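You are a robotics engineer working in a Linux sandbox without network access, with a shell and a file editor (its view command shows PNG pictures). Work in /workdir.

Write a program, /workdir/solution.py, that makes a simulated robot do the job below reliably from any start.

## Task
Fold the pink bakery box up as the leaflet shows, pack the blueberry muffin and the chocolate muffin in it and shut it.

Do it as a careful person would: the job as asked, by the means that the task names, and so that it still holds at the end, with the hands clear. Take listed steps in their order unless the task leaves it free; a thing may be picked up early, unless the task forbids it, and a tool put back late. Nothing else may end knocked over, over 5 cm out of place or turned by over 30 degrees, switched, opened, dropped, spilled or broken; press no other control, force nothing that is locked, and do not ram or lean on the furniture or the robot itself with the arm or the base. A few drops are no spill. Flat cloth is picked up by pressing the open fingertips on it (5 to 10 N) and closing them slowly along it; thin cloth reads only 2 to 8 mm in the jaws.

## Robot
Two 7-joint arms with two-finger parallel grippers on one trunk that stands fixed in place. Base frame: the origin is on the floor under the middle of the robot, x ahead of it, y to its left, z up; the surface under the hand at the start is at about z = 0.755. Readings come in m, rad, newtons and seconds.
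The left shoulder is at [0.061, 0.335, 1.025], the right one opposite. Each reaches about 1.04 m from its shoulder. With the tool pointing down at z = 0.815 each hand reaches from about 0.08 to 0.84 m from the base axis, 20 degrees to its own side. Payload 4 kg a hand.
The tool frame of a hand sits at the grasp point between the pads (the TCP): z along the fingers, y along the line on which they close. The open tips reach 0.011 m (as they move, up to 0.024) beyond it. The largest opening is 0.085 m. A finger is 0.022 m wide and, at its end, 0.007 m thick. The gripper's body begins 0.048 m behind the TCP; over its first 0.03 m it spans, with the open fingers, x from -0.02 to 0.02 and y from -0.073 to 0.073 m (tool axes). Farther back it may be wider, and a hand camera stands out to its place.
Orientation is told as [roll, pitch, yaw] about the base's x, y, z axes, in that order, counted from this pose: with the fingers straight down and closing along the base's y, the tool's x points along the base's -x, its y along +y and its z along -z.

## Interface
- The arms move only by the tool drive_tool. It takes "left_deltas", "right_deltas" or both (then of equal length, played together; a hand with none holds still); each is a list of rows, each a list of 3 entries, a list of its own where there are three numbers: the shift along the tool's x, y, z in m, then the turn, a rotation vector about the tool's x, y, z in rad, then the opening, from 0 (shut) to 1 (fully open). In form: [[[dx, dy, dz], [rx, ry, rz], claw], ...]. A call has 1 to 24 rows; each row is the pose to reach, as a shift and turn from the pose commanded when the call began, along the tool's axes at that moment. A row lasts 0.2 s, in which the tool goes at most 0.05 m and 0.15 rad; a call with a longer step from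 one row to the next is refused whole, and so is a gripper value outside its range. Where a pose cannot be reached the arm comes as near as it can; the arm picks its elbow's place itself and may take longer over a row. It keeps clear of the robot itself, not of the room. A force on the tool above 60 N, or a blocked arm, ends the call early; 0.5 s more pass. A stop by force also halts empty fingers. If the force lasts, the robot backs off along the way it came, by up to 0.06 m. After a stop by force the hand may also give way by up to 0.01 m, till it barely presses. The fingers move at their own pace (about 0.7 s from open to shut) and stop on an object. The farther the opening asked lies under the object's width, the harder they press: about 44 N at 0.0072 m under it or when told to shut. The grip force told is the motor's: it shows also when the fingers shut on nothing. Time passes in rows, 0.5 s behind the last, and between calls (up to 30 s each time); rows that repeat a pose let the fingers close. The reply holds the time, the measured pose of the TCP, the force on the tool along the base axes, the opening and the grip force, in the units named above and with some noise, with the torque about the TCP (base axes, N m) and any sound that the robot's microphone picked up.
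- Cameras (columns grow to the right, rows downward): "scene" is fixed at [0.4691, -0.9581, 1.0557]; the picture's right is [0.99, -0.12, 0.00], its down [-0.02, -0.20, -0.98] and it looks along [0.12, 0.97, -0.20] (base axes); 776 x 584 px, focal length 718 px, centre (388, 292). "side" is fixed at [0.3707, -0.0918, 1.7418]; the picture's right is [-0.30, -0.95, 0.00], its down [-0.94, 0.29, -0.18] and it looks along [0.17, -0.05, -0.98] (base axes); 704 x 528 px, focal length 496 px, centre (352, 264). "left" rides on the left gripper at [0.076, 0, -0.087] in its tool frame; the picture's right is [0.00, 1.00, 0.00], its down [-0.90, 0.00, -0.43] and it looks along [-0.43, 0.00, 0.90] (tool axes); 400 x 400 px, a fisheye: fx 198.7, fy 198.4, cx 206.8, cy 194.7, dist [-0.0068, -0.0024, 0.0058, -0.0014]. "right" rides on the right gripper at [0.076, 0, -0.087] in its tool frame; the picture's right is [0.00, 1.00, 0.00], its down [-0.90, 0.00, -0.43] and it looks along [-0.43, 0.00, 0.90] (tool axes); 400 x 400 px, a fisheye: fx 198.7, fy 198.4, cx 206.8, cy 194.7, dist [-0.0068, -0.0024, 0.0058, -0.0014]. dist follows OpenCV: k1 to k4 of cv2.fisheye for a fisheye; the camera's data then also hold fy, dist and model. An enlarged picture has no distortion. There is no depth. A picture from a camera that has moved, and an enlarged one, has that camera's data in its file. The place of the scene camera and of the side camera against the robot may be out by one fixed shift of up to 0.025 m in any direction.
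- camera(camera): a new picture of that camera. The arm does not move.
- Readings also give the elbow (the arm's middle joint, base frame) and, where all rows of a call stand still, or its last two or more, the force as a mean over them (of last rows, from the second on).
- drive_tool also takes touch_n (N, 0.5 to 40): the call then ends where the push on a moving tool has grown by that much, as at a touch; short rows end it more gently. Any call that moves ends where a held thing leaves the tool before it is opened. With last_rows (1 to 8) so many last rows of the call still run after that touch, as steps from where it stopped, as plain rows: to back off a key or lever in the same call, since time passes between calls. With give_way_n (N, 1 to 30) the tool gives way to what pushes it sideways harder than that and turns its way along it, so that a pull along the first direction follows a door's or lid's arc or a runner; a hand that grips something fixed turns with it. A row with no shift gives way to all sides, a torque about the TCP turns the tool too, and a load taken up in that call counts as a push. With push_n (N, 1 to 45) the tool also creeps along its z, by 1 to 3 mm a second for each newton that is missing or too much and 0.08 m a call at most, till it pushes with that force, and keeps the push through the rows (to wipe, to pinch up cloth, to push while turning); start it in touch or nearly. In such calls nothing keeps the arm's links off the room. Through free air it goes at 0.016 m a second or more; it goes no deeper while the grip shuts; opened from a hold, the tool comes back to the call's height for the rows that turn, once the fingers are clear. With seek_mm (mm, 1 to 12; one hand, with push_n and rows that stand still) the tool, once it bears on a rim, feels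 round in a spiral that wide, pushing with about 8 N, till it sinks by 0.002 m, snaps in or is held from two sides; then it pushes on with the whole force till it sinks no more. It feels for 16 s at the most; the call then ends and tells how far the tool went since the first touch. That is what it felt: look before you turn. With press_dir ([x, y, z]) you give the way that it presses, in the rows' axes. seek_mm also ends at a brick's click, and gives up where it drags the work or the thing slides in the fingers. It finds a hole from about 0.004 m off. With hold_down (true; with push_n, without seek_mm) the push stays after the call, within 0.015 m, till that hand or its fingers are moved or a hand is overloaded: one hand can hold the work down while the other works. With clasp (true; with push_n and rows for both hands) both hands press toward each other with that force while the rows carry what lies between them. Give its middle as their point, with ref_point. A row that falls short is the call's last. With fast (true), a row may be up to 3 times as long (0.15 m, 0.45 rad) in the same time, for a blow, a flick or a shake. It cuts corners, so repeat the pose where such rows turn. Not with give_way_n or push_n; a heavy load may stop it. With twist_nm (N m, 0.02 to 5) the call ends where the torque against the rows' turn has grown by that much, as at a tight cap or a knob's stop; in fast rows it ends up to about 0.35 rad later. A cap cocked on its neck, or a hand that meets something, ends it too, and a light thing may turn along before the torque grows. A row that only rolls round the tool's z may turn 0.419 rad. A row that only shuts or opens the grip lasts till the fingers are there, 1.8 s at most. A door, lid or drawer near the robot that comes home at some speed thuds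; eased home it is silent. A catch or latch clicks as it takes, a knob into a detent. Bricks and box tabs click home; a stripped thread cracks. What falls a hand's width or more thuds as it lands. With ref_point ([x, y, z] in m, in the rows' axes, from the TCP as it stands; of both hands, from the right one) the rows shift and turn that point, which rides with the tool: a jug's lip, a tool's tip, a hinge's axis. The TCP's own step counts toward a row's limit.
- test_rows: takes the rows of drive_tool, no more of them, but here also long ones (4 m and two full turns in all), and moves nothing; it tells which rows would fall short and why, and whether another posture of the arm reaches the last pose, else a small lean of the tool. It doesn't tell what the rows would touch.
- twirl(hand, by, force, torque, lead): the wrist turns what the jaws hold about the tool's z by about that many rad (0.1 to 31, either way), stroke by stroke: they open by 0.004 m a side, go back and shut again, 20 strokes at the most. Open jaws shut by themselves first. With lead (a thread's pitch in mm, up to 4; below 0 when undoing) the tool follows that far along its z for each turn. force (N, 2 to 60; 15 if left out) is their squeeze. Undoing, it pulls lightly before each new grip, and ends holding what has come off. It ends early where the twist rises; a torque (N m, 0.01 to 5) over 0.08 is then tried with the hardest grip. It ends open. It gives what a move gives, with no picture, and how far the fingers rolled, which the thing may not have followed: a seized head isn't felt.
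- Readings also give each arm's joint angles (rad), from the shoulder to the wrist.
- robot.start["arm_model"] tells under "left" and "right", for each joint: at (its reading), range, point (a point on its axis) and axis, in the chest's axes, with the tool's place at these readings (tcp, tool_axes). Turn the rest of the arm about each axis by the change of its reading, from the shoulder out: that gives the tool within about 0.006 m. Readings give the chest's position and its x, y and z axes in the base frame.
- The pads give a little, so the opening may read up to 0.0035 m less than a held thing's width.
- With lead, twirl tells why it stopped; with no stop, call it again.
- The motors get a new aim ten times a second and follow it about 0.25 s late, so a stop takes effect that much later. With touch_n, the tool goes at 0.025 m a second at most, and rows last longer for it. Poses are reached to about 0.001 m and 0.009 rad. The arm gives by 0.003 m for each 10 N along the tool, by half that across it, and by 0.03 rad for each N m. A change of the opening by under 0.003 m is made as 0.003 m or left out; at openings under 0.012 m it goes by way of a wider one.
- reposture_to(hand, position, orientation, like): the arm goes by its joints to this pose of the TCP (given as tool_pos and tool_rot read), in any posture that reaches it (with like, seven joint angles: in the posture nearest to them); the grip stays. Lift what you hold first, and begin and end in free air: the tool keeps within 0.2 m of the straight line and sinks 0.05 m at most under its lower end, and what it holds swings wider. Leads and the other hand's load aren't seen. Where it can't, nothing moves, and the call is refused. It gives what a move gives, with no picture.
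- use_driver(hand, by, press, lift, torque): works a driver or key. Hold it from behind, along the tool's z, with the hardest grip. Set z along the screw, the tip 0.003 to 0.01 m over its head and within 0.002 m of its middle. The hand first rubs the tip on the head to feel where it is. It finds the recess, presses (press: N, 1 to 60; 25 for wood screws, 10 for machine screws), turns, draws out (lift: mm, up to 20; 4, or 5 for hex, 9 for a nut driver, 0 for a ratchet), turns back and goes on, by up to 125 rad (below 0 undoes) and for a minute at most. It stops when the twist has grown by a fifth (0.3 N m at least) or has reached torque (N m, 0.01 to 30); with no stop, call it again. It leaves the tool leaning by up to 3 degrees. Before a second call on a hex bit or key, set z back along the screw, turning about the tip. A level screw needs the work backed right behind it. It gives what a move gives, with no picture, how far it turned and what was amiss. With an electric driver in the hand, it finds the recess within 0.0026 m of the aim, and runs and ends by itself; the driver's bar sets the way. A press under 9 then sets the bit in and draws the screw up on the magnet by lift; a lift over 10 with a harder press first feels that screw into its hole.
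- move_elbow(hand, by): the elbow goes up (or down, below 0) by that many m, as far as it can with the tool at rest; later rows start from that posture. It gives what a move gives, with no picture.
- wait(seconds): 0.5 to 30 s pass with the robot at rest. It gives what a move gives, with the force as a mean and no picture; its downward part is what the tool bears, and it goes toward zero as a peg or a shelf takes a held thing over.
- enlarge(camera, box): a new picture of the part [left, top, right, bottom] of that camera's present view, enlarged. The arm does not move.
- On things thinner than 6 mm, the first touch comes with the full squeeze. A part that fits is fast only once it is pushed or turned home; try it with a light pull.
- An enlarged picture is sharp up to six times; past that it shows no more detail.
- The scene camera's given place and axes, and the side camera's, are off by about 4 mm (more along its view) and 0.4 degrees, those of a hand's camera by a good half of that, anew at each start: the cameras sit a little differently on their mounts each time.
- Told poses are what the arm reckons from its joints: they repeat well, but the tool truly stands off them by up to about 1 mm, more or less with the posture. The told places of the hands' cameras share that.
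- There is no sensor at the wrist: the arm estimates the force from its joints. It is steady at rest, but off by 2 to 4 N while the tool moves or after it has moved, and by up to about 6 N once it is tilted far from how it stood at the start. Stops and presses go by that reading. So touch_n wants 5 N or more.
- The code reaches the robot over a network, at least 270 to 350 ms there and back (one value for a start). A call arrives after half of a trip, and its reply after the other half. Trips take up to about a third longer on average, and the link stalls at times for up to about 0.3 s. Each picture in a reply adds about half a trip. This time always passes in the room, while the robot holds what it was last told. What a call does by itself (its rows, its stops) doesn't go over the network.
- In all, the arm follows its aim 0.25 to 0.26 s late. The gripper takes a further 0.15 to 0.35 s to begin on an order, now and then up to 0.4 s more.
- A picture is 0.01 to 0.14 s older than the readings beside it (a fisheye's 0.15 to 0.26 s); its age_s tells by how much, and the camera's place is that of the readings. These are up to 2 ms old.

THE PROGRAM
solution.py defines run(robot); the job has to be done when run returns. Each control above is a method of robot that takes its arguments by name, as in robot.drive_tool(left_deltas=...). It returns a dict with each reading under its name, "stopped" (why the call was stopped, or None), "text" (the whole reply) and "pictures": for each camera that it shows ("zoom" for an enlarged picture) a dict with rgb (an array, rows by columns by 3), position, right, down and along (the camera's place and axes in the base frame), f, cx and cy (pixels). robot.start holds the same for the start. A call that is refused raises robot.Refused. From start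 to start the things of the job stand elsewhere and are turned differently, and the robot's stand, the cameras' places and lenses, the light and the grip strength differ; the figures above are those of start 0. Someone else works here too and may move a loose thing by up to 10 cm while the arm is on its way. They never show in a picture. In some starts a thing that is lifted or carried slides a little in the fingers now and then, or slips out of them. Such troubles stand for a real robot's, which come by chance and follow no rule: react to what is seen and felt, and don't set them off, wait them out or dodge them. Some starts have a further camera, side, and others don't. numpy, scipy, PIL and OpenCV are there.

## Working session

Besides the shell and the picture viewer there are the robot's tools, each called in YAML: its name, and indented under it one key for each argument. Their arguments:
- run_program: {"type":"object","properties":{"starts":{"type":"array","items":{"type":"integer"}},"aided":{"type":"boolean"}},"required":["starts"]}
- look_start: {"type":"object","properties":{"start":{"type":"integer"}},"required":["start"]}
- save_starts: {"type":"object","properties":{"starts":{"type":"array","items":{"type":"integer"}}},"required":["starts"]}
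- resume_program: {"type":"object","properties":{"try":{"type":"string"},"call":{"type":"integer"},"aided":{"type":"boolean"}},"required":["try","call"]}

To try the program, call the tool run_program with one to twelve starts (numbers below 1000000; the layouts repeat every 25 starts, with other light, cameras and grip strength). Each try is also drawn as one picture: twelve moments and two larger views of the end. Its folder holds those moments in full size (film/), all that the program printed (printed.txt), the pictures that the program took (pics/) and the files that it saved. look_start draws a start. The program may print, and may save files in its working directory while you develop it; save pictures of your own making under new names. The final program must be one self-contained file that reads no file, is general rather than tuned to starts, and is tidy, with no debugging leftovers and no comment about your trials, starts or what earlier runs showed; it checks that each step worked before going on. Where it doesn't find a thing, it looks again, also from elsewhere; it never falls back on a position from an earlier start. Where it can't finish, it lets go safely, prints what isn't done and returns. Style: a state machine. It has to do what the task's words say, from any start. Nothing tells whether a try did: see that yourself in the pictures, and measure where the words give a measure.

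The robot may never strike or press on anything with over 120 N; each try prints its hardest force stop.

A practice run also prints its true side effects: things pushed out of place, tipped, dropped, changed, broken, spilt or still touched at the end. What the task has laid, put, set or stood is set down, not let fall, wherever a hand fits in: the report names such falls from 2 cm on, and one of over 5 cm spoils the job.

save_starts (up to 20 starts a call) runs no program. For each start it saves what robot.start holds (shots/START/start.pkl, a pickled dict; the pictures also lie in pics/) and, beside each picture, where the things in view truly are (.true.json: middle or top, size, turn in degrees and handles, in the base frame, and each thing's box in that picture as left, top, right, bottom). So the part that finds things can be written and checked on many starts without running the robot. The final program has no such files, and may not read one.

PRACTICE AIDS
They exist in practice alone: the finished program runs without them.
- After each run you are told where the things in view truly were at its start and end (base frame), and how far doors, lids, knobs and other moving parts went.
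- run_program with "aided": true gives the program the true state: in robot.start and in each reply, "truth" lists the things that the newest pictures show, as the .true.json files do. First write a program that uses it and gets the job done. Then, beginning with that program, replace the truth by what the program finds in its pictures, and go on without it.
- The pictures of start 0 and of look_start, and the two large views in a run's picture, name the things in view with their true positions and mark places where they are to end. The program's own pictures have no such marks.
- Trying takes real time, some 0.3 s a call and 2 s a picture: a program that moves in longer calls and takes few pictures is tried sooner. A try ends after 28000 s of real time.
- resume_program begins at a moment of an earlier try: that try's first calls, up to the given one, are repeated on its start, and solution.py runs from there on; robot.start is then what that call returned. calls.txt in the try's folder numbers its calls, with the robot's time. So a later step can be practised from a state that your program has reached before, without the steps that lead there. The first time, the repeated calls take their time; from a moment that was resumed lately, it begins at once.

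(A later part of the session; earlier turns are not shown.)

run_program:
  starts: [300,301,302,303,304,305,306,307,308,309,310,311]

```text
start 300: the program ran to its end; ended at 548 s after 204 calls; force stops 0; side effects: none; picture: runs/080_start300/film.png
truly, at the start (base frame, m): pink bakery box middle [0.513, -0.275, 0.756], turned -46.0 degrees; blueberry muffin middle [0.497, 0.079, 0.787], turned 63.0 degrees; pink bakery box inside top [0.516, -0.272, 0.757], turned -46.0 degrees; chocolate muffin middle [0.586, 0.033, 0.787], turned 103.0 degrees; pink bakery box front wall middle [0.459, -0.326, 0.756], turned to 0.0 degrees (shut 90.0, open 0.0); pink bakery box left front ear middle [0.397, -0.259, 0.756], turned to -0.0 degrees (shut 90.0, open 0.0); muffin board middle [0.542, 0.056, 0.761], turned -117.0 degrees; pink bakery box right front ear middle [0.524, -0.392, 0.756], turned to -0.0 degrees (shut 90.0, open 0.0); pink bakery box left outer wall middle [0.439, -0.198, 0.756], turned to -0.0 degrees (shut 90.0, open 0.0); pink bakery box left wall top middle [0.416, -0.174, 0.756], turned to -0.0 degrees (shut 90.0, open 0.0); pink bakery box right outer wall middle [0.587, -0.352, 0.756], turned to -0.0 degrees (shut 90.0, open 0.0); pink bakery box back wall middle [0.567, -0.223, 0.756], turned to -0.0 degrees (shut 90.0, open 0.0); pink bakery box left lid wing middle [0.557, -0.108, 0.756], turned to 0.0 degrees (shut 90.0, open 0.0); pink bakery box left back ear middle [0.501, -0.158, 0.756], turned to 0.0 degrees (shut 90.0, open 0.0); pink bakery box left inner wall middle [0.393, -0.15, 0.756], turned to -0.0 degrees (shut 90.0, open 0.0); pink bakery box right wall top middle [0.61, -0.376, 0.756], turned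 to -0.0 degrees (shut 90.0, open 0.0)
truly, at the end (base frame, m): pink bakery box middle [0.461, -0.259, 0.756], turned -86.0 degrees; blueberry muffin middle [0.474, -0.229, 0.777], turned 8.0 degrees; pink bakery box inside top [0.465, -0.259, 0.757], turned -86.0 degrees; chocolate muffin middle [0.479, -0.285, 0.777], turned 48.0 degrees; pink bakery box left wall top middle [0.457, -0.186, 0.818], turned to 87.9 degrees (shut 90.0, open 0.0); pink bakery box right wall top middle [0.466, -0.333, 0.818], turned to 89.0 degrees (shut 90.0, open 0.0); muffin board middle [0.542, 0.056, 0.761], turned -117.0 degrees; pink bakery box left outer wall middle [0.456, -0.184, 0.787], turned to 89.6 degrees (shut 90.0, open 0.0); pink bakery box right front ear middle [0.441, -0.334, 0.785], turned to 89.3 degrees (shut 90.0, open 0.0); pink bakery box right outer wall middle [0.466, -0.335, 0.787], turned to 89.6 degrees (shut 90.0, open 0.0); pink bakery box left front ear middle [0.431, -0.188, 0.785], turned to 89.3 degrees (shut 90.0, open 0.0); pink bakery box left lid wing middle [0.458, -0.194, 0.793], turned to 95.4 degrees (shut 90.0, open 0.0); pink bakery box left inner wall middle [0.457, -0.189, 0.788], turned to 91.4 degrees (shut 90.0, open 0.0); pink bakery box right inner wall middle [0.466, -0.33, 0.788], turned to 90.3 degrees (shut 90.0, open 0.0); pink bakery box right lid wing middle [0.466, -0.323, 0.794], turned to 99.9 degrees (shut 90.0, open 0.0); pink bakery box left back ear middle [0.481, -0.184, 0.785], turned to 89.4 degrees (shut 90.0, open 0.0)
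truly, parts that move: pink bakery box front wall turns from 90 (shut) to 0 (open) degrees: 0 at the start, 0 to 150.4 on the way, 89.3 at the end; pink bakery box left front ear turns from 90 (shut) to 0 (open) degrees: -0 at the start, -27.7 to 151.2 on the way, 89.3 at the end; pink bakery box right front ear turns from 90 (shut) to 0 (open) degrees: -0 at the start, -27.7 to 154.8 on the way, 89.3 at the end; pink bakery box left outer wall turns from 90 (shut) to 0 (open) degrees: -0 at the start, -0 to 90.4 on the way, 89.6 at the end; pink bakery box left wall top turns from 90 (shut) to 0 (open) degrees: -0 at the start, -0 to 88.8 on the way, 87.9 at the end; pink bakery box right outer wall turns from 90 (shut) to 0 (open) degrees: -0 at the start, -0 to 90.4 on the way, 89.6 at the end; pink bakery box back wall turns from 90 (shut) to 0 (open) degrees: -0 at the start, -0 to 144.5 on the way, 91.2 at the end; pink bakery box left lid wing turns from 90 (shut) to 0 (open) degrees: 0 at the start, 0 to 161.7 on the way, 95.4 at the end
done

start 301: the program ran to its end; ended at 545 s after 201 calls; force stops 0; side effects: none; picture: runs/080_start301/film.png
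truly, at the start (base frame, m): pink bakery box middle [0.437, -0.045, 0.756], turned -103.0 degrees; blueberry muffin middle [0.607, 0.193, 0.787], turned -107.0 degrees; pink bakery box inside top [0.441, -0.046, 0.757], turned -103.0 degrees; chocolate muffin middle [0.511, 0.222, 0.787], turned -67.0 degrees; pink bakery box right outer wall middle [0.414, -0.15, 0.756], turned to -0.0 degrees (shut 90.0, open 0.0); pink bakery box right back ear middle [0.488, -0.151, 0.756], turned to 0.0 degrees (shut 90.0, open 0.0); pink bakery box back wall middle [0.51, -0.062, 0.756], turned to -0.0 degrees (shut 90.0, open 0.0); muffin board middle [0.559, 0.207, 0.761], turned 73.0 degrees; pink bakery box right wall top middle [0.406, -0.182, 0.756], turned to -0.0 degrees (shut 90.0, open 0.0); pink bakery box right front ear middle [0.346, -0.119, 0.756], turned to -0.0 degrees (shut 90.0, open 0.0); pink bakery box front wall middle [0.365, -0.029, 0.756], turned to 0.0 degrees (shut 90.0, open 0.0); pink bakery box right inner wall middle [0.399, -0.214, 0.756], turned to -0.0 degrees (shut 90.0, open 0.0); pink bakery box right lid wing middle [0.561, -0.166, 0.756], turned to 0.0 degrees (shut 90.0, open 0.0); pink bakery box lid middle [0.582, -0.078, 0.756], turned to -0.0 degrees (shut 90.0, open 0.0); pink bakery box left inner wall middle [0.476, 0.123, 0.756], turned to -0.0 degrees (shut 90.0, open 0.0); pink bakery box left back ear middle [0.528, 0.028, 0.756], turned to 0.0 degrees (shut 90.0, open 0.0)
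truly, at the end (base frame, m): pink bakery box middle [0.412, -0.19, 0.756], turned -87.0 degrees; blueberry muffin middle [0.426, -0.159, 0.777], turned -180.0 degrees; pink bakery box inside top [0.416, -0.19, 0.757], turned -87.0 degrees; chocolate muffin middle [0.429, -0.218, 0.777], turned -139.0 degrees; pink bakery box left wall top middle [0.408, -0.117, 0.818], turned to 87.3 degrees (shut 90.0, open 0.0); pink bakery box right wall top middle [0.416, -0.264, 0.818], turned to 90.4 degrees (shut 90.0, open 0.0); pink bakery box left outer wall middle [0.408, -0.114, 0.787], turned to 89.6 degrees (shut 90.0, open 0.0); pink bakery box right front ear middle [0.391, -0.265, 0.785], turned to 89.3 degrees (shut 90.0, open 0.0); pink bakery box right outer wall middle [0.416, -0.266, 0.787], turned to 89.6 degrees (shut 90.0, open 0.0); pink bakery box left front ear middle [0.383, -0.118, 0.785], turned to 89.3 degrees (shut 90.0, open 0.0); pink bakery box left inner wall middle [0.409, -0.119, 0.788], turned to 92.0 degrees (shut 90.0, open 0.0); pink bakery box left lid wing middle [0.41, -0.125, 0.793], turned to 95.3 degrees (shut 90.0, open 0.0); pink bakery box right inner wall middle [0.416, -0.261, 0.788], turned to 88.9 degrees (shut 90.0, open 0.0); pink bakery box right lid wing middle [0.417, -0.255, 0.793], turned to 97.2 degrees (shut 90.0, open 0.0); pink bakery box left back ear middle [0.433, -0.115, 0.785], turned to 89.4 degrees (shut 90.0, open 0.0); pink bakery box right back ear middle [0.44, -0.262, 0.785], turned to 89.4 degrees (shut 90.0, open 0.0)
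truly, parts that move: pink bakery box right outer wall turns from 90 (shut) to 0 (open) degrees: -0 at the start, -0 to 90.4 on the way, 89.6 at the end; pink bakery box right back ear turns from 90 (shut) to 0 (open) degrees: 0 at the start, -19.6 to 154.8 on the way, 89.4 at the end; pink bakery box back wall turns from 90 (shut) to 0 (open) degrees: -0 at the start, -0 to 146.5 on the way, 91.2 at the end; pink bakery box right wall top turns from 90 (shut) to 0 (open) degrees: -0 at the start, -0 to 90.4 on the way, 90.4 at the end; pink bakery box right front ear turns from 90 (shut) to 0 (open) degrees: -0 at the start, -34.6 to 152.9 on the way, 89.3 at the end; pink bakery box front wall turns from 90 (shut) to 0 (open) degrees: 0 at the start, 0 to 151.9 on the way, 89.2 at the end; pink bakery box right inner wall turns from 90 (shut) to 0 (open) degrees: -0 at the start, -0 to 107.3 on the way, 88.9 at the end; pink bakery box right lid wing turns from 90 (shut) to 0 (open) degrees: 0 at the start, -0.9 to 165.2 on the way, 97.2 at the end
done

start 302: the program ran to its end; ended at 295 s after 101 calls; force stops 0; side effects: none; picture: runs/080_start302/film.png
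truly, at the start (base frame, m): pink bakery box middle [0.542, -0.097, 0.756], turned -108.0 degrees; blueberry muffin middle [0.65, 0.066, 0.789], turned 179.0 degrees; pink bakery box inside top [0.546, -0.099, 0.757], turned -108.0 degrees; chocolate muffin middle [0.651, 0.165, 0.788], turned -141.0 degrees; pink bakery box left inner wall middle [0.596, 0.067, 0.756], turned to -0.1 degrees (shut 90.0, open 0.0); muffin board middle [0.65, 0.115, 0.762], turned -1.0 degrees; pink bakery box left wall top middle [0.585, 0.036, 0.756], turned to -0.1 degrees (shut 90.0, open 0.0); pink bakery box left front ear middle [0.502, 0.013, 0.756], turned to -0.0 degrees (shut 90.0, open 0.0); pink bakery box left outer wall middle [0.575, 0.004, 0.756], turned to 0.0 degrees (shut 90.0, open 0.0); pink bakery box left back ear middle [0.639, -0.032, 0.756], turned to 0.0 degrees (shut 90.0, open 0.0); pink bakery box right front ear middle [0.444, -0.162, 0.756], turned to -0.0 degrees (shut 90.0, open 0.0); pink bakery box right wall top middle [0.498, -0.231, 0.756], turned to 0.0 degrees (shut 90.0, open 0.0); pink bakery box front wall middle [0.472, -0.074, 0.756], turned to -0.0 degrees (shut 90.0, open 0.0); pink bakery box right inner wall middle [0.488, -0.262, 0.756], turned to 0.0 degrees (shut 90.0, open 0.0); pink bakery box right outer wall middle [0.509, -0.199, 0.756], turned to -0.0 degrees (shut 90.0, open 0.0); pink bakery box right back ear middle [0.582, -0.207, 0.756], turned to -0.0 degrees (shut 90.0, open 0.0)
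truly, at the end (base frame, m): pink bakery box middle [0.434, -0.255, 0.756], turned -78.0 degrees; blueberry muffin middle [0.65, 0.065, 0.787], turned 179.0 degrees; pink bakery box inside top [0.438, -0.254, 0.757], turned -78.0 degrees; chocolate muffin middle [0.651, 0.165, 0.787], turned -141.0 degrees; pink bakery box left front ear middle [0.376, -0.175, 0.786], turned to 26.0 degrees (shut 90.0, open 0.0); pink bakery box left wall top middle [0.405, -0.118, 0.756], turned to 0.0 degrees (shut 90.0, open 0.0); pink bakery box left outer wall middle [0.412, -0.15, 0.756], turned to 0.0 degrees (shut 90.0, open 0.0); pink bakery box left inner wall middle [0.398, -0.086, 0.756], turned to -0.0 degrees (shut 90.0, open 0.0); pink bakery box left back ear middle [0.48, -0.151, 0.774], turned to 5.0 degrees (shut 90.0, open 0.0); pink bakery box left lid wing middle [0.524, -0.146, 0.831], turned to 27.1 degrees (shut 90.0, open 0.0); pink bakery box front wall middle [0.387, -0.265, 0.786], turned to 81.0 degrees (shut 90.0, open 0.0); pink bakery box back wall middle [0.502, -0.24, 0.774], turned to 34.5 degrees (shut 90.0, open 0.0); pink bakery box lid middle [0.551, -0.23, 0.825], turned to 19.7 degrees (shut 90.0, open 0.0); pink bakery box tuck flap middle [0.592, -0.221, 0.882], turned to -0.7 degrees (shut 90.0, open 0.0); pink bakery box right front ear middle [0.403, -0.355, 0.784], turned to -12.8 degrees (shut 90.0, open 0.0); pink bakery box right back ear middle [0.52, -0.331, 0.772], turned to 0.1 degrees (shut 90.0, open 0.0)
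truly, parts that move: pink bakery box left inner wall turns from 90 (shut) to 0 (open) degrees: -0.1 at the start, -0.1 to -0 on the way, -0 at the end; pink bakery box left wall top turns from 90 (shut) to 0 (open) degrees: -0.1 at the start, -0.1 to -0 on the way, 0 at the end; pink bakery box left front ear turns from 90 (shut) to 0 (open) degrees: -0 at the start, -28 to 26 on the way, 26 at the end; pink bakery box left outer wall turns from 90 (shut) to 0 (open) degrees: 0 at the start, 0 to 0.5 on the way, 0 at the end; pink bakery box left back ear turns from 90 (shut) to 0 (open) degrees: 0 at the start, -14.4 to 16.3 on the way, 5 at the end; pink bakery box right front ear turns from 90 (shut) to 0 (open) degrees: -0 at the start, -28 to 0.1 on the way, -12.8 at the end; pink bakery box right wall top turns from 90 (shut) to 0 (open) degrees: 0 at the start, -0.2 to 0.3 on the way, 0.2 at the end; pink bakery box front wall turns from 90 (shut) to 0 (open) degrees: -0 at the start, -0 to 150.6 on the way, 81 at the end
fold_back: a hand fell short
retreat: a hand fell short
fold_back: a hand fell short
retreat: a hand fell short
fold_back: a hand fell short
retreat: a hand fell short
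fold_back: a hand fell short
retreat: a hand fell short
fold_back: a hand fell short
retreat: a hand fell short
stand_back: a hand fell short
not done: the left wall has not clicked home; the right wall has not clicked home; the blueberry muffin is not packed; the chocolate muffin is not packed; the box is not shut; gave up at the step fold_back

start 303: the program ran to its end; ended at 534 s after 204 calls; force stops 0; side effects: none; picture: runs/080_start303/film.png
truly, at the start (base frame, m): pink bakery box middle [0.557, -0.212, 0.756], turned -96.0 degrees; blueberry muffin middle [0.543, 0.16, 0.787], turned 55.0 degrees; pink bakery box inside top [0.561, -0.213, 0.757], turned -96.0 degrees; chocolate muffin middle [0.625, 0.103, 0.787], turned 95.0 degrees; pink bakery box front wall middle [0.483, -0.205, 0.756], turned to 0.0 degrees (shut 90.0, open 0.0); pink bakery box right front ear middle [0.475, -0.296, 0.756], turned to -0.0 degrees (shut 90.0, open 0.0); pink bakery box right outer wall middle [0.545, -0.319, 0.756], turned to -0.0 degrees (shut 90.0, open 0.0); pink bakery box right wall top middle [0.542, -0.352, 0.756], turned to -0.0 degrees (shut 90.0, open 0.0); pink bakery box left front ear middle [0.494, -0.113, 0.756], turned to -0.0 degrees (shut 90.0, open 0.0); pink bakery box back wall middle [0.631, -0.22, 0.756], turned to -0.0 degrees (shut 90.0, open 0.0); pink bakery box right back ear middle [0.619, -0.312, 0.756], turned to 0.0 degrees (shut 90.0, open 0.0); pink bakery box right inner wall middle [0.538, -0.384, 0.756], turned to -0.0 degrees (shut 90.0, open 0.0); pink bakery box left outer wall middle [0.568, -0.106, 0.756], turned to -0.0 degrees (shut 90.0, open 0.0); pink bakery box left wall top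 middle [0.571, -0.073, 0.756], turned to -0.0 degrees (shut 90.0, open 0.0); pink bakery box left back ear middle [0.638, -0.128, 0.756], turned to 0.0 degrees (shut 90.0, open 0.0); muffin board middle [0.584, 0.132, 0.761], turned -125.0 degrees
truly, at the end (base frame, m): pink bakery box middle [0.463, -0.229, 0.756], turned -89.0 degrees; blueberry muffin middle [0.476, -0.2, 0.777], turned -15.0 degrees; pink bakery box inside top [0.467, -0.229, 0.757], turned -89.0 degrees; chocolate muffin middle [0.478, -0.258, 0.777], turned 28.0 degrees; pink bakery box left wall top middle [0.461, -0.156, 0.818], turned to 87.6 degrees (shut 90.0, open 0.0); pink bakery box right wall top middle [0.465, -0.303, 0.818], turned to 89.2 degrees (shut 90.0, open 0.0); pink bakery box left outer wall middle [0.461, -0.153, 0.787], turned to 89.6 degrees (shut 90.0, open 0.0); pink bakery box left front ear middle [0.436, -0.156, 0.785], turned to 89.4 degrees (shut 90.0, open 0.0); pink bakery box left inner wall middle [0.461, -0.159, 0.788], turned to 91.7 degrees (shut 90.0, open 0.0); pink bakery box left lid wing middle [0.463, -0.164, 0.793], turned to 96.0 degrees (shut 90.0, open 0.0); pink bakery box right outer wall middle [0.465, -0.305, 0.787], turned to 89.6 degrees (shut 90.0, open 0.0); pink bakery box right front ear middle [0.44, -0.304, 0.785], turned to 89.3 degrees (shut 90.0, open 0.0); pink bakery box right inner wall middle [0.465, -0.3, 0.788], turned to 90.2 degrees (shut 90.0, open 0.0); pink bakery box right lid wing middle [0.466, -0.293, 0.793], turned to 98.4 degrees (shut 90.0, open 0.0); pink bakery box left back ear middle [0.486, -0.155, 0.785], turned to 89.4 degrees (shut 90.0, open 0.0); pink bakery box right back ear middle [0.489, -0.302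, 0.785], turned to 89.4 degrees (shut 90.0, open 0.0)
truly, parts that move: pink bakery box front wall turns from 90 (shut) to 0 (open) degrees: 0 at the start, 0 to 151.4 on the way, 89.2 at the end; pink bakery box right front ear turns from 90 (shut) to 0 (open) degrees: -0 at the start, -32.4 to 155.2 on the way, 89.3 at the end; pink bakery box right outer wall turns from 90 (shut) to 0 (open) degrees: -0 at the start, -0 to 90.4 on the way, 89.6 at the end; pink bakery box right wall top turns from 90 (shut) to 0 (open) degrees: -0 at the start, -0 to 89.2 on the way, 89.2 at the end; pink bakery box left front ear turns from 90 (shut) to 0 (open) degrees: -0 at the start, -32.4 to 156.8 on the way, 89.4 at the end; pink bakery box back wall turns from 90 (shut) to 0 (open) degrees: -0 at the start, -0 to 146.3 on the way, 91.2 at the end; pink bakery box right back ear turns from 90 (shut) to 0 (open) degrees: 0 at the start, -18.9 to 153.4 on the way, 89.4 at the end; pink bakery box right inner wall turns from 90 (shut) to 0 (open) degrees: -0 at the start, -0 to 107.3 on the way, 90.2 at the end
done

start 304: the program ran to its end; ended at 555 s after 200 calls; force stops 0; side effects: none; picture: runs/080_start304/film.png
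truly, at the start (base frame, m): pink bakery box middle [0.472, -0.221, 0.756], turned -150.0 degrees; blueberry muffin middle [0.47, 0.112, 0.787], turned 81.0 degrees; pink bakery box inside top [0.474, -0.225, 0.757], turned -150.0 degrees; chocolate muffin middle [0.569, 0.096, 0.787], turned 121.0 degrees; pink bakery box lid middle [0.547, -0.349, 0.756], turned to -0.0 degrees (shut 90.0, open 0.0); pink bakery box right lid wing middle [0.469, -0.394, 0.756], turned to 0.0 degrees (shut 90.0, open 0.0); pink bakery box back wall middle [0.509, -0.285, 0.756], turned to -0.0 degrees (shut 90.0, open 0.0); pink bakery box tuck flap middle [0.582, -0.409, 0.756], turned to -0.0 degrees (shut 90.0, open 0.0); pink bakery box right back ear middle [0.429, -0.33, 0.756], turned to 0.0 degrees (shut 90.0, open 0.0); pink bakery box left lid wing middle [0.624, -0.303, 0.756], turned to 0.0 degrees (shut 90.0, open 0.0); pink bakery box left back ear middle [0.588, -0.237, 0.756], turned to 0.0 degrees (shut 90.0, open 0.0); pink bakery box right outer wall middle [0.379, -0.275, 0.756], turned to -0.0 degrees (shut 90.0, open 0.0); pink bakery box right wall top middle [0.351, -0.292, 0.756], turned to -0.0 degrees (shut 90.0, open 0.0); pink bakery box left outer wall middle [0.564, -0.167, 0.756], turned to -0.0 degrees (shut 90.0, open 0.0); pink bakery box right inner wall middle [0.323, -0.309, 0.756], turned to -0.0 degrees (shut 90.0, open 0.0); muffin board middle [0.52, 0.104, 0.761], turned -99.0 degrees
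truly, at the end (base frame, m): pink bakery box middle [0.419, -0.233, 0.756], turned -87.0 degrees; blueberry muffin middle [0.436, -0.26, 0.777], turned 19.0 degrees; pink bakery box inside top [0.423, -0.233, 0.757], turned -87.0 degrees; chocolate muffin middle [0.433, -0.201, 0.777], turned 57.0 degrees; pink bakery box left wall top middle [0.416, -0.159, 0.818], turned to 88.3 degrees (shut 90.0, open 0.0); pink bakery box right wall top middle [0.422, -0.306, 0.818], turned to 89.5 degrees (shut 90.0, open 0.0); pink bakery box left outer wall middle [0.416, -0.157, 0.787], turned to 89.6 degrees (shut 90.0, open 0.0); pink bakery box right outer wall middle [0.422, -0.309, 0.787], turned to 89.6 degrees (shut 90.0, open 0.0); pink bakery box right front ear middle [0.397, -0.307, 0.785], turned to 89.3 degrees (shut 90.0, open 0.0); pink bakery box left front ear middle [0.391, -0.16, 0.785], turned to 89.3 degrees (shut 90.0, open 0.0); pink bakery box left inner wall middle [0.416, -0.162, 0.788], turned to 91.0 degrees (shut 90.0, open 0.0); pink bakery box right inner wall middle [0.422, -0.304, 0.788], turned to 89.8 degrees (shut 90.0, open 0.0); pink bakery box left lid wing middle [0.417, -0.168, 0.793], turned to 96.9 degrees (shut 90.0, open 0.0); pink bakery box right lid wing middle [0.423, -0.296, 0.794], turned to 100.0 degrees (shut 90.0, open 0.0); pink bakery box left back ear middle [0.44, -0.158, 0.785], turned to 89.4 degrees (shut 90.0, open 0.0); pink bakery box right back ear middle [0.446, -0.305, 0.785], turned to 89.4 degrees (shut 90.0, open 0.0)
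truly, parts that move: pink bakery box lid turns from 90 (shut) to 0 (open) degrees: -0 at the start, -0 to 91.5 on the way, 91.5 at the end; pink bakery box right lid wing turns from 90 (shut) to 0 (open) degrees: 0 at the start, -1.1 to 169.9 on the way, 100 at the end; pink bakery box back wall turns from 90 (shut) to 0 (open) degrees: -0 at the start, -0 to 145.6 on the way, 91.2 at the end; pink bakery box tuck flap turns from 90 (shut) to 0 (open) degrees: -0 at the start, -0 to 113.6 on the way, 88.1 at the end; pink bakery box right back ear turns from 90 (shut) to 0 (open) degrees: 0 at the start, -16.9 to 152.1 on the way, 89.4 at the end; pink bakery box left lid wing turns from 90 (shut) to 0 (open) degrees: 0 at the start, 0 to 164.4 on the way, 96.9 at the end; pink bakery box left back ear turns from 90 (shut) to 0 (open) degrees: 0 at the start, -16.9 to 154.5 on the way, 89.4 at the end; pink bakery box right outer wall turns from 90 (shut) to 0 (open) degrees: -0 at the start, -0 to 90.4 on the way, 89.6 at the end
done

start 305: the program ran to its end; ended at 538 s after 207 calls; force stops 0; side effects: none; picture: runs/080_start305/film.png
truly, at the start (base frame, m): pink bakery box middle [0.549, -0.154, 0.756], turned -65.0 degrees; blueberry muffin middle [0.592, 0.144, 0.787], turned 159.0 degrees; pink bakery box inside top [0.552, -0.153, 0.757], turned -65.0 degrees; chocolate muffin middle [0.627, 0.238, 0.787], turned -161.0 degrees; pink bakery box front wall middle [0.482, -0.186, 0.756], turned to 0.0 degrees (shut 90.0, open 0.0); pink bakery box right front ear middle [0.522, -0.269, 0.756], turned to -0.0 degrees (shut 90.0, open 0.0); muffin board middle [0.61, 0.191, 0.761], turned -21.0 degrees; pink bakery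 box right outer wall middle [0.594, -0.251, 0.756], turned to -0.0 degrees (shut 90.0, open 0.0); pink bakery box right wall top middle [0.608, -0.281, 0.756], turned to -0.0 degrees (shut 90.0, open 0.0); pink bakery box left front ear middle [0.444, -0.102, 0.756], turned to -0.0 degrees (shut 90.0, open 0.0); pink bakery box right inner wall middle [0.622, -0.311, 0.756], turned to -0.0 degrees (shut 90.0, open 0.0); pink bakery box back wall middle [0.616, -0.123, 0.756], turned to -0.0 degrees (shut 90.0, open 0.0); pink bakery box right back ear middle [0.653, -0.207, 0.756], turned to 0.0 degrees (shut 90.0, open 0.0); pink bakery box left outer wall middle [0.503, -0.058, 0.756], turned to -0.0 degrees (shut 90.0, open 0.0); pink bakery box left wall top middle [0.489, -0.027, 0.756], turned to -0.0 degrees (shut 90.0, open 0.0); pink bakery box left back ear middle [0.575, -0.04, 0.756], turned to 0.0 degrees (shut 90.0, open 0.0)
truly, at the end (base frame, m): pink bakery box middle [0.46, -0.192, 0.756], turned -83.0 degrees; blueberry muffin middle [0.478, -0.219, 0.777], turned 96.0 degrees; pink bakery box inside top [0.464, -0.192, 0.757], turned -83.0 degrees; chocolate muffin middle [0.469, -0.161, 0.777], turned 128.0 degrees; pink bakery box left wall top middle [0.451, -0.119, 0.818], turned to 89.9 degrees (shut 90.0, open 0.0); pink bakery box right wall top middle [0.469, -0.266, 0.818], turned to 88.5 degrees (shut 90.0, open 0.0); pink bakery box left outer wall middle [0.45, -0.117, 0.787], turned to 89.6 degrees (shut 90.0, open 0.0); pink bakery box left lid wing middle [0.453, -0.127, 0.793], turned to 95.1 degrees (shut 90.0, open 0.0); pink bakery box left inner wall middle [0.451, -0.122, 0.788], turned to 89.5 degrees (shut 90.0, open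 0.0); pink bakery box right outer wall middle [0.469, -0.268, 0.787], turned to 89.6 degrees (shut 90.0, open 0.0); pink bakery box left front ear middle [0.426, -0.122, 0.785], turned to 89.3 degrees (shut 90.0, open 0.0); pink bakery box left back ear middle [0.475, -0.116, 0.785], turned to 89.4 degrees (shut 90.0, open 0.0); pink bakery box right inner wall middle [0.468, -0.263, 0.788], turned to 90.9 degrees (shut 90.0, open 0.0); pink bakery box right lid wing middle [0.469, -0.257, 0.793], turned to 95.6 degrees (shut 90.0, open 0.0); pink bakery box right back ear middle [0.493, -0.262, 0.785], turned to 89.4 degrees (shut 90.0, open 0.0); pink bakery box lid middle [0.459, -0.192, 0.816], turned to 91.5 degrees (shut 90.0, open 0.0)
truly, parts that move: pink bakery box front wall turns from 90 (shut) to 0 (open) degrees: 0 at the start, 0 to 151.1 on the way, 89.2 at the end; pink bakery box right front ear turns from 90 (shut) to 0 (open) degrees: -0 at the start, -30.8 to 153.6 on the way, 89.3 at the end; pink bakery box right outer wall turns from 90 (shut) to 0 (open) degrees: -0 at the start, -0 to 90.4 on the way, 89.6 at the end; pink bakery box right wall top turns from 90 (shut) to 0 (open) degrees: -0 at the start, -0 to 88.5 on the way, 88.5 at the end; pink bakery box left front ear turns from 90 (shut) to 0 (open) degrees: -0 at the start, -30.8 to 150.9 on the way, 89.3 at the end; pink bakery box right inner wall turns from 90 (shut) to 0 (open) degrees: -0 at the start, -0 to 105.7 on the way, 90.9 at the end; pink bakery box back wall turns from 90 (shut) to 0 (open) degrees: -0 at the start, -0 to 145.9 on the way, 91.2 at the end; pink bakery box right back ear turns from 90 (shut) to 0 (open) degrees: 0 at the start, -17.8 to 153.3 on the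 way, 89.4 at the end
done

start 306: the program ran to its end; ended at 560 s after 210 calls; force stops 0; side effects: none; picture: runs/080_start306/film.png
truly, at the start (base frame, m): pink bakery box middle [0.509, -0.109, 0.756], turned -111.0 degrees; blueberry muffin middle [0.686, 0.186, 0.787], turned -102.0 degrees; pink bakery box inside top [0.513, -0.111, 0.757], turned -111.0 degrees; chocolate muffin middle [0.588, 0.206, 0.787], turned -62.0 degrees; pink bakery box right outer wall middle [0.471, -0.209, 0.756], turned to -0.0 degrees (shut 90.0, open 0.0); pink bakery box right back ear middle [0.544, -0.221, 0.756], turned to 0.0 degrees (shut 90.0, open 0.0); pink bakery box right wall top middle [0.459, -0.24, 0.756], turned to -0.0 degrees (shut 90.0, open 0.0); pink bakery box right inner wall middle [0.447, -0.27, 0.756], turned to -0.0 degrees (shut 90.0, open 0.0); pink bakery box back wall middle [0.579, -0.136, 0.756], turned to -0.0 degrees (shut 90.0, open 0.0); pink bakery box right front ear middle [0.408, -0.169, 0.756], turned to -0.0 degrees (shut 90.0, open 0.0); pink bakery box right lid wing middle [0.614, -0.247, 0.756], turned to 0.0 degrees (shut 90.0, open 0.0); muffin board middle [0.637, 0.196, 0.761], turned 78.0 degrees; pink bakery box front wall middle [0.44, -0.082, 0.756], turned to 0.0 degrees (shut 90.0, open 0.0); pink bakery box lid middle [0.647, -0.163, 0.756], turned to -0.0 degrees (shut 90.0, open 0.0); pink bakery box left back ear middle [0.61, -0.05, 0.756], turned to 0.0 degrees (shut 90.0, open 0.0); pink bakery box left inner wall middle [0.572, 0.052, 0.756], turned to -0.0 degrees (shut 90.0, open 0.0)
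truly, at the end (base frame, m): pink bakery box middle [0.468, -0.189, 0.756], turned -88.0 degrees; blueberry muffin middle [0.483, -0.16, 0.777], turned -177.0 degrees; pink bakery box inside top [0.472, -0.189, 0.757], turned -88.0 degrees; chocolate muffin middle [0.484, -0.217, 0.777], turned -135.0 degrees; pink bakery box right wall top middle [0.47, -0.263, 0.818], turned to 88.5 degrees (shut 90.0, open 0.0); pink bakery box left wall top middle [0.466, -0.115, 0.818], turned to 87.2 degrees (shut 90.0, open 0.0); pink bakery box right outer wall middle [0.47, -0.265, 0.787], turned to 89.6 degrees (shut 90.0, open 0.0); pink bakery box right front ear middle [0.444, -0.263, 0.785], turned to 89.3 degrees (shut 90.0, open 0.0); pink bakery box left outer wall middle [0.466, -0.113, 0.787], turned to 89.6 degrees (shut 90.0, open 0.0); pink bakery box right inner wall middle [0.47, -0.26, 0.788], turned to 90.8 degrees (shut 90.0, open 0.0); pink bakery box left front ear middle [0.441, -0.116, 0.785], turned to 89.3 degrees (shut 90.0, open 0.0); pink bakery box right lid wing middle [0.47, -0.253, 0.793], turned to 97.8 degrees (shut 90.0, open 0.0); pink bakery box left inner wall middle [0.466, -0.118, 0.788], turned to 92.1 degrees (shut 90.0, open 0.0); pink bakery box left lid wing middle [0.467, -0.124, 0.793], turned to 96.0 degrees (shut 90.0, open 0.0); pink bakery box right back ear middle [0.494, -0.262, 0.785], turned to 89.4 degrees (shut 90.0, open 0.0); pink bakery box left back ear middle [0.49, -0.115, 0.785], turned to 89.4 degrees (shut 90.0, open 0.0)
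truly, parts that move: pink bakery box right outer wall turns from 90 (shut) to 0 (open) degrees: -0 at the start, -0 to 90.4 on the way, 89.6 at the end; pink bakery box right back ear turns from 90 (shut) to 0 (open) degrees: 0 at the start, -18.4 to 152.6 on the way, 89.4 at the end; pink bakery box right wall top turns from 90 (shut) to 0 (open) degrees: -0 at the start, -0 to 88.6 on the way, 88.5 at the end; pink bakery box right inner wall turns from 90 (shut) to 0 (open) degrees: -0 at the start, -0 to 107.4 on the way, 90.8 at the end; pink bakery box back wall turns from 90 (shut) to 0 (open) degrees: -0 at the start, -0 to 146.1 on the way, 91.1 at the end; pink bakery box right front ear turns from 90 (shut) to 0 (open) degrees: -0 at the start, -29.4 to 154.2 on the way, 89.3 at the end; pink bakery box right lid wing turns from 90 (shut) to 0 (open) degrees: 0 at the start, -0.6 to 166.1 on the way, 97.8 at the end; pink bakery box front wall turns from 90 (shut) to 0 (open) degrees: 0 at the start, 0 to 150.8 on the way, 89.2 at the end
fold_side: the front wall has slipped in the fingers
done

start 307: the program ran to its end; ended at 566 s after 204 calls; force stops 0; side effects: none; picture: runs/080_start307/film.png
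truly, at the start (base frame, m): pink bakery box middle [0.645, -0.171, 0.756], turned -67.0 degrees; blueberry muffin middle [0.643, 0.113, 0.787], turned 103.0 degrees; pink bakery box inside top [0.649, -0.17, 0.757], turned -67.0 degrees; chocolate muffin middle [0.74, 0.135, 0.787], turned 143.0 degrees; pink bakery box front wall middle [0.577, -0.2, 0.756], turned to 0.0 degrees (shut 90.0, open 0.0); pink bakery box right front ear middle [0.613, -0.284, 0.756], turned to -0.0 degrees (shut 90.0, open 0.0); pink bakery box left front ear middle [0.543, -0.114, 0.756], turned to -0.0 degrees (shut 90.0, open 0.0); pink bakery box right outer wall middle [0.686, -0.27, 0.756], turned to -0.0 degrees (shut 90.0, open 0.0); pink bakery box left outer wall middle [0.604, -0.072, 0.756], turned to -0.0 degrees (shut 90.0, open 0.0); pink bakery box right wall top middle [0.699, -0.301, 0.756], turned to -0.0 degrees (shut 90.0, open 0.0); pink bakery box left wall top middle [0.591, -0.042, 0.756], turned to -0.0 degrees (shut 90.0, open 0.0); pink bakery box right inner wall middle [0.712, -0.331, 0.756], turned to -0.0 degrees (shut 90.0, open 0.0); pink bakery box back wall middle [0.714, -0.142, 0.756], turned to -0.0 degrees (shut 90.0, open 0.0); pink bakery box left inner wall middle [0.578, -0.012, 0.756], turned to -0.0 degrees (shut 90.0, open 0.0); pink bakery box right back ear middle [0.747, -0.228, 0.756], turned to 0.0 degrees (shut 90.0, open 0.0); pink bakery box left back ear middle [0.676, -0.058, 0.756], turned to 0.0 degrees (shut 90.0, open 0.0)
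truly, at the end (base frame, m): pink bakery box middle [0.561, -0.169, 0.756], turned -88.0 degrees; blueberry muffin middle [0.577, -0.2, 0.777], turned 36.0 degrees; pink bakery box inside top [0.565, -0.169, 0.757], turned -88.0 degrees; chocolate muffin middle [0.574, -0.141, 0.777], turned 71.0 degrees; pink bakery box left wall top middle [0.558, -0.096, 0.818], turned to 86.8 degrees (shut 90.0, open 0.0); pink bakery box right wall top middle [0.564, -0.243, 0.818], turned to 88.4 degrees (shut 90.0, open 0.0); pink bakery box left outer wall middle [0.558, -0.093, 0.787], turned to 89.6 degrees (shut 90.0, open 0.0); pink bakery box left front ear middle [0.533, -0.097, 0.785], turned to 89.4 degrees (shut 90.0, open 0.0); pink bakery box left inner wall middle [0.558, -0.099, 0.788], turned to 92.5 degrees (shut 90.0, open 0.0); pink bakery box left lid wing middle [0.559, -0.104, 0.793], turned to 95.2 degrees (shut 90.0, open 0.0); pink bakery box right outer wall middle [0.564, -0.245, 0.787], turned to 89.6 degrees (shut 90.0, open 0.0); pink bakery box right front ear middle [0.539, -0.244, 0.785], turned to 89.3 degrees (shut 90.0, open 0.0); pink bakery box right inner wall middle [0.564, -0.24, 0.788], turned to 90.9 degrees (shut 90.0, open 0.0); pink bakery box left back ear middle [0.582, -0.095, 0.785], turned to 89.4 degrees (shut 90.0, open 0.0); pink bakery box right lid wing middle [0.565, -0.234, 0.793], turned to 97.6 degrees (shut 90.0, open 0.0); pink bakery box right back ear middle [0.588, -0.242, 0.785], turned to 89.4 degrees (shut 90.0, open 0.0)
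truly, parts that move: pink bakery box front wall turns from 90 (shut) to 0 (open) degrees: 0 at the start, 0 to 147.5 on the way, 89.2 at the end; pink bakery box right front ear turns from 90 (shut) to 0 (open) degrees: -0 at the start, -22.7 to 155.4 on the way, 89.3 at the end; pink bakery box left front ear turns from 90 (shut) to 0 (open) degrees: -0 at the start, -22.7 to 157.4 on the way, 89.4 at the end; pink bakery box right outer wall turns from 90 (shut) to 0 (open) degrees: -0 at the start, -0 to 90.4 on the way, 89.6 at the end; pink bakery box left outer wall turns from 90 (shut) to 0 (open) degrees: -0 at the start, -0 to 90.4 on the way, 89.6 at the end; pink bakery box right wall top turns from 90 (shut) to 0 (open) degrees: -0 at the start, -0 to 88.4 on the way, 88.4 at the end; pink bakery box left wall top turns from 90 (shut) to 0 (open) degrees: -0 at the start, -0 to 89 on the way, 86.8 at the end; pink bakery box right inner wall turns from 90 (shut) to 0 (open) degrees: -0 at the start, -0 to 106.9 on the way, 90.9 at the end
done

start 308: the program ran to its end; ended at 562 s after 207 calls; force stops 0; side effects: none; picture: runs/080_start308/film.png
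truly, at the start (base frame, m): pink bakery box middle [0.499, -0.185, 0.756], turned -68.0 degrees; blueberry muffin middle [0.564, 0.231, 0.787], turned 43.0 degrees; pink bakery box inside top [0.503, -0.184, 0.757], turned -68.0 degrees; chocolate muffin middle [0.633, 0.158, 0.787], turned 83.0 degrees; pink bakery box front wall middle [0.43, -0.213, 0.756], turned to 0.0 degrees (shut 90.0, open 0.0); pink bakery box right outer wall middle [0.539, -0.284, 0.756], turned to -0.0 degrees (shut 90.0, open 0.0); pink bakery box right front ear middle [0.466, -0.298, 0.756], turned to -0.0 degrees (shut 90.0, open 0.0); pink bakery box back wall middle [0.568, -0.157, 0.756], turned to -0.0 degrees (shut 90.0, open 0.0); pink bakery box right back ear middle [0.601, -0.244, 0.756], turned to 0.0 degrees (shut 90.0, open 0.0); pink bakery box right wall top middle [0.551, -0.315, 0.756], turned to -0.0 degrees (shut 90.0, open 0.0); pink bakery box left front ear middle [0.397, -0.127, 0.756], turned to -0.0 degrees (shut 90.0, open 0.0); pink bakery box left outer wall middle [0.459, -0.086, 0.756], turned to -0.0 degrees (shut 90.0, open 0.0); pink bakery box right inner wall middle [0.564, -0.346, 0.756], turned to -0.0 degrees (shut 90.0, open 0.0); muffin board middle [0.599, 0.194, 0.761], turned -137.0 degrees; pink bakery box left back ear middle [0.532, -0.073, 0.756], turned to 0.0 degrees (shut 90.0, open 0.0); pink bakery box lid middle [0.636, -0.13, 0.756], turned to -0.0 degrees (shut 90.0, open 0.0)
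truly, at the end (base frame, m): pink bakery box middle [0.416, -0.189, 0.756], turned -90.0 degrees; blueberry muffin middle [0.431, -0.157, 0.777], turned -34.0 degrees; pink bakery box inside top [0.42, -0.189, 0.757], turned -90.0 degrees; chocolate muffin middle [0.432, -0.217, 0.777], turned 11.0 degrees; pink bakery box left wall top middle [0.416, -0.115, 0.818], turned to 87.7 degrees (shut 90.0, open 0.0); pink bakery box right wall top middle [0.417, -0.262, 0.818], turned to 88.8 degrees (shut 90.0, open 0.0); pink bakery box left outer wall middle [0.416, -0.113, 0.787], turned to 89.6 degrees (shut 90.0, open 0.0); pink bakery box right outer wall middle [0.417, -0.265, 0.787], turned to 89.6 degrees (shut 90.0, open 0.0); pink bakery box left front ear middle [0.391, -0.115, 0.785], turned to 89.3 degrees (shut 90.0, open 0.0); pink bakery box right front ear middle [0.391, -0.262, 0.785], turned to 89.3 degrees (shut 90.0, open 0.0); pink bakery box left inner wall middle [0.416, -0.118, 0.788], turned to 91.6 degrees (shut 90.0, open 0.0); pink bakery box left lid wing middle [0.417, -0.124, 0.793], turned to 96.0 degrees (shut 90.0, open 0.0); pink bakery box right inner wall middle [0.417, -0.26, 0.788], turned to 90.5 degrees (shut 90.0, open 0.0); pink bakery box right lid wing middle [0.418, -0.254, 0.793], turned to 95.6 degrees (shut 90.0, open 0.0); pink bakery box left back ear middle [0.44, -0.115, 0.785], turned to 89.4 degrees (shut 90.0, open 0.0); pink bakery box right back ear middle [0.441, -0.262, 0.785], turned to 89.4 degrees (shut 90.0, open 0.0)
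truly, parts that move: pink bakery box front wall turns from 90 (shut) to 0 (open) degrees: 0 at the start, 0 to 152.3 on the way, 89.2 at the end; pink bakery box right outer wall turns from 90 (shut) to 0 (open) degrees: -0 at the start, -0 to 90.4 on the way, 89.6 at the end; pink bakery box right front ear turns from 90 (shut) to 0 (open) degrees: -0 at the start, -36.3 to 154.2 on the way, 89.3 at the end; pink bakery box back wall turns from 90 (shut) to 0 (open) degrees: -0 at the start, -0 to 145.5 on the way, 91.2 at the end; pink bakery box right back ear turns from 90 (shut) to 0 (open) degrees: 0 at the start, -15.4 to 153.4 on the way, 89.4 at the end; pink bakery box right wall top turns from 90 (shut) to 0 (open) degrees: -0 at the start, -0 to 88.8 on the way, 88.8 at the end; pink bakery box left front ear turns from 90 (shut) to 0 (open) degrees: -0 at the start, -36.3 to 152.9 on the way, 89.3 at the end; pink bakery box left outer wall turns from 90 (shut) to 0 (open) degrees: -0 at the start, -0 to 90.4 on the way, 89.6 at the end
done

start 309: the program ran to its end; ended at 545 s after 206 calls; force stops 0; side effects: none; picture: runs/080_start309/film.png
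truly, at the start (base frame, m): pink bakery box middle [0.545, -0.127, 0.756], turned -34.0 degrees; blueberry muffin middle [0.633, 0.186, 0.787], turned -67.0 degrees; pink bakery box inside top [0.547, -0.123, 0.757], turned -34.0 degrees; chocolate muffin middle [0.541, 0.148, 0.787], turned -27.0 degrees; muffin board middle [0.587, 0.167, 0.761], turned 113.0 degrees; pink bakery box left lid wing middle [0.551, 0.046, 0.756], turned to 0.0 degrees (shut 90.0, open 0.0); pink bakery box front wall middle [0.504, -0.188, 0.756], turned to 0.0 degrees (shut 90.0, open 0.0); pink bakery box right front ear middle [0.582, -0.238, 0.756], turned to -0.0 degrees (shut 90.0, open 0.0); pink bakery box left front ear middle [0.428, -0.136, 0.756], turned to -0.0 degrees (shut 90.0, open 0.0); pink bakery box left back ear middle [0.508, -0.015, 0.756], turned to 0.0 degrees (shut 90.0, open 0.0); pink bakery box tuck flap middle [0.666, 0.055, 0.756], turned to -0.0 degrees (shut 90.0, open 0.0); pink bakery box right outer wall middle [0.634, -0.186, 0.756], turned to -0.0 degrees (shut 90.0, open 0.0); pink bakery box lid middle [0.627, -0.004, 0.756], turned to -0.0 degrees (shut 90.0, open 0.0); pink bakery box left outer wall middle [0.456, -0.068, 0.756], turned to -0.0 degrees (shut 90.0, open 0.0); pink bakery box right wall top middle [0.662, -0.204, 0.756], turned to -0.0 degrees (shut 90.0, open 0.0); pink bakery box left inner wall middle [0.401, -0.031, 0.756], turned to -0.0 degrees (shut 90.0, open 0.0)
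truly, at the end (base frame, m): pink bakery box middle [0.462, -0.189, 0.756], turned -86.0 degrees; blueberry muffin middle [0.475, -0.16, 0.777], turned -138.0 degrees; pink bakery box inside top [0.466, -0.189, 0.757], turned -86.0 degrees; chocolate muffin middle [0.479, -0.217, 0.777], turned -93.0 degrees; pink bakery box left wall top middle [0.456, -0.116, 0.818], turned to 87.3 degrees (shut 90.0, open 0.0); pink bakery box right wall top middle [0.467, -0.263, 0.818], turned to 88.5 degrees (shut 90.0, open 0.0); pink bakery box right front ear middle [0.442, -0.265, 0.785], turned to 89.3 degrees (shut 90.0, open 0.0); pink bakery box left outer wall middle [0.456, -0.114, 0.787], turned to 89.6 degrees (shut 90.0, open 0.0); pink bakery box right outer wall middle [0.467, -0.265, 0.787], turned to 89.6 degrees (shut 90.0, open 0.0); pink bakery box left inner wall middle [0.457, -0.119, 0.788], turned to 92.0 degrees (shut 90.0, open 0.0); pink bakery box left lid wing middle [0.458, -0.124, 0.793], turned to 95.6 degrees (shut 90.0, open 0.0); pink bakery box right inner wall middle [0.467, -0.26, 0.788], turned to 90.8 degrees (shut 90.0, open 0.0); pink bakery box left front ear middle [0.431, -0.118, 0.785], turned to 89.3 degrees (shut 90.0, open 0.0); pink bakery box right lid wing middle [0.467, -0.253, 0.794], turned to 98.8 degrees (shut 90.0, open 0.0); pink bakery box left back ear middle [0.481, -0.114, 0.785], turned to 89.4 degrees (shut 90.0, open 0.0); pink bakery box right back ear middle [0.491, -0.261, 0.785], turned to 89.4 degrees (shut 90.0, open 0.0)
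truly, parts that move: pink bakery box left lid wing turns from 90 (shut) to 0 (open) degrees: 0 at the start, 0 to 162.2 on the way, 95.6 at the end; pink bakery box front wall turns from 90 (shut) to 0 (open) degrees: 0 at the start, 0 to 151 on the way, 89.2 at the end; pink bakery box right front ear turns from 90 (shut) to 0 (open) degrees: -0 at the start, -30.3 to 154 on the way, 89.3 at the end; pink bakery box left front ear turns from 90 (shut) to 0 (open) degrees: -0 at the start, -30.3 to 153.1 on the way, 89.3 at the end; pink bakery box left back ear turns from 90 (shut) to 0 (open) degrees: 0 at the start, -18.9 to 154 on the way, 89.4 at the end; pink bakery box tuck flap turns from 90 (shut) to 0 (open) degrees: -0 at the start, -0 to 113.7 on the way, 88.1 at the end; pink bakery box right outer wall turns from 90 (shut) to 0 (open) degrees: -0 at the start, -0 to 90.4 on the way, 89.6 at the end; pink bakery box lid turns from 90 (shut) to 0 (open) degrees: -0 at the start, -0.7 to 91.5 on the way, 91.5 at the end
done

start 310: the program ran to its end; ended at 556 s after 202 calls; force stops 0; side effects: none; picture: runs/080_start310/film.png
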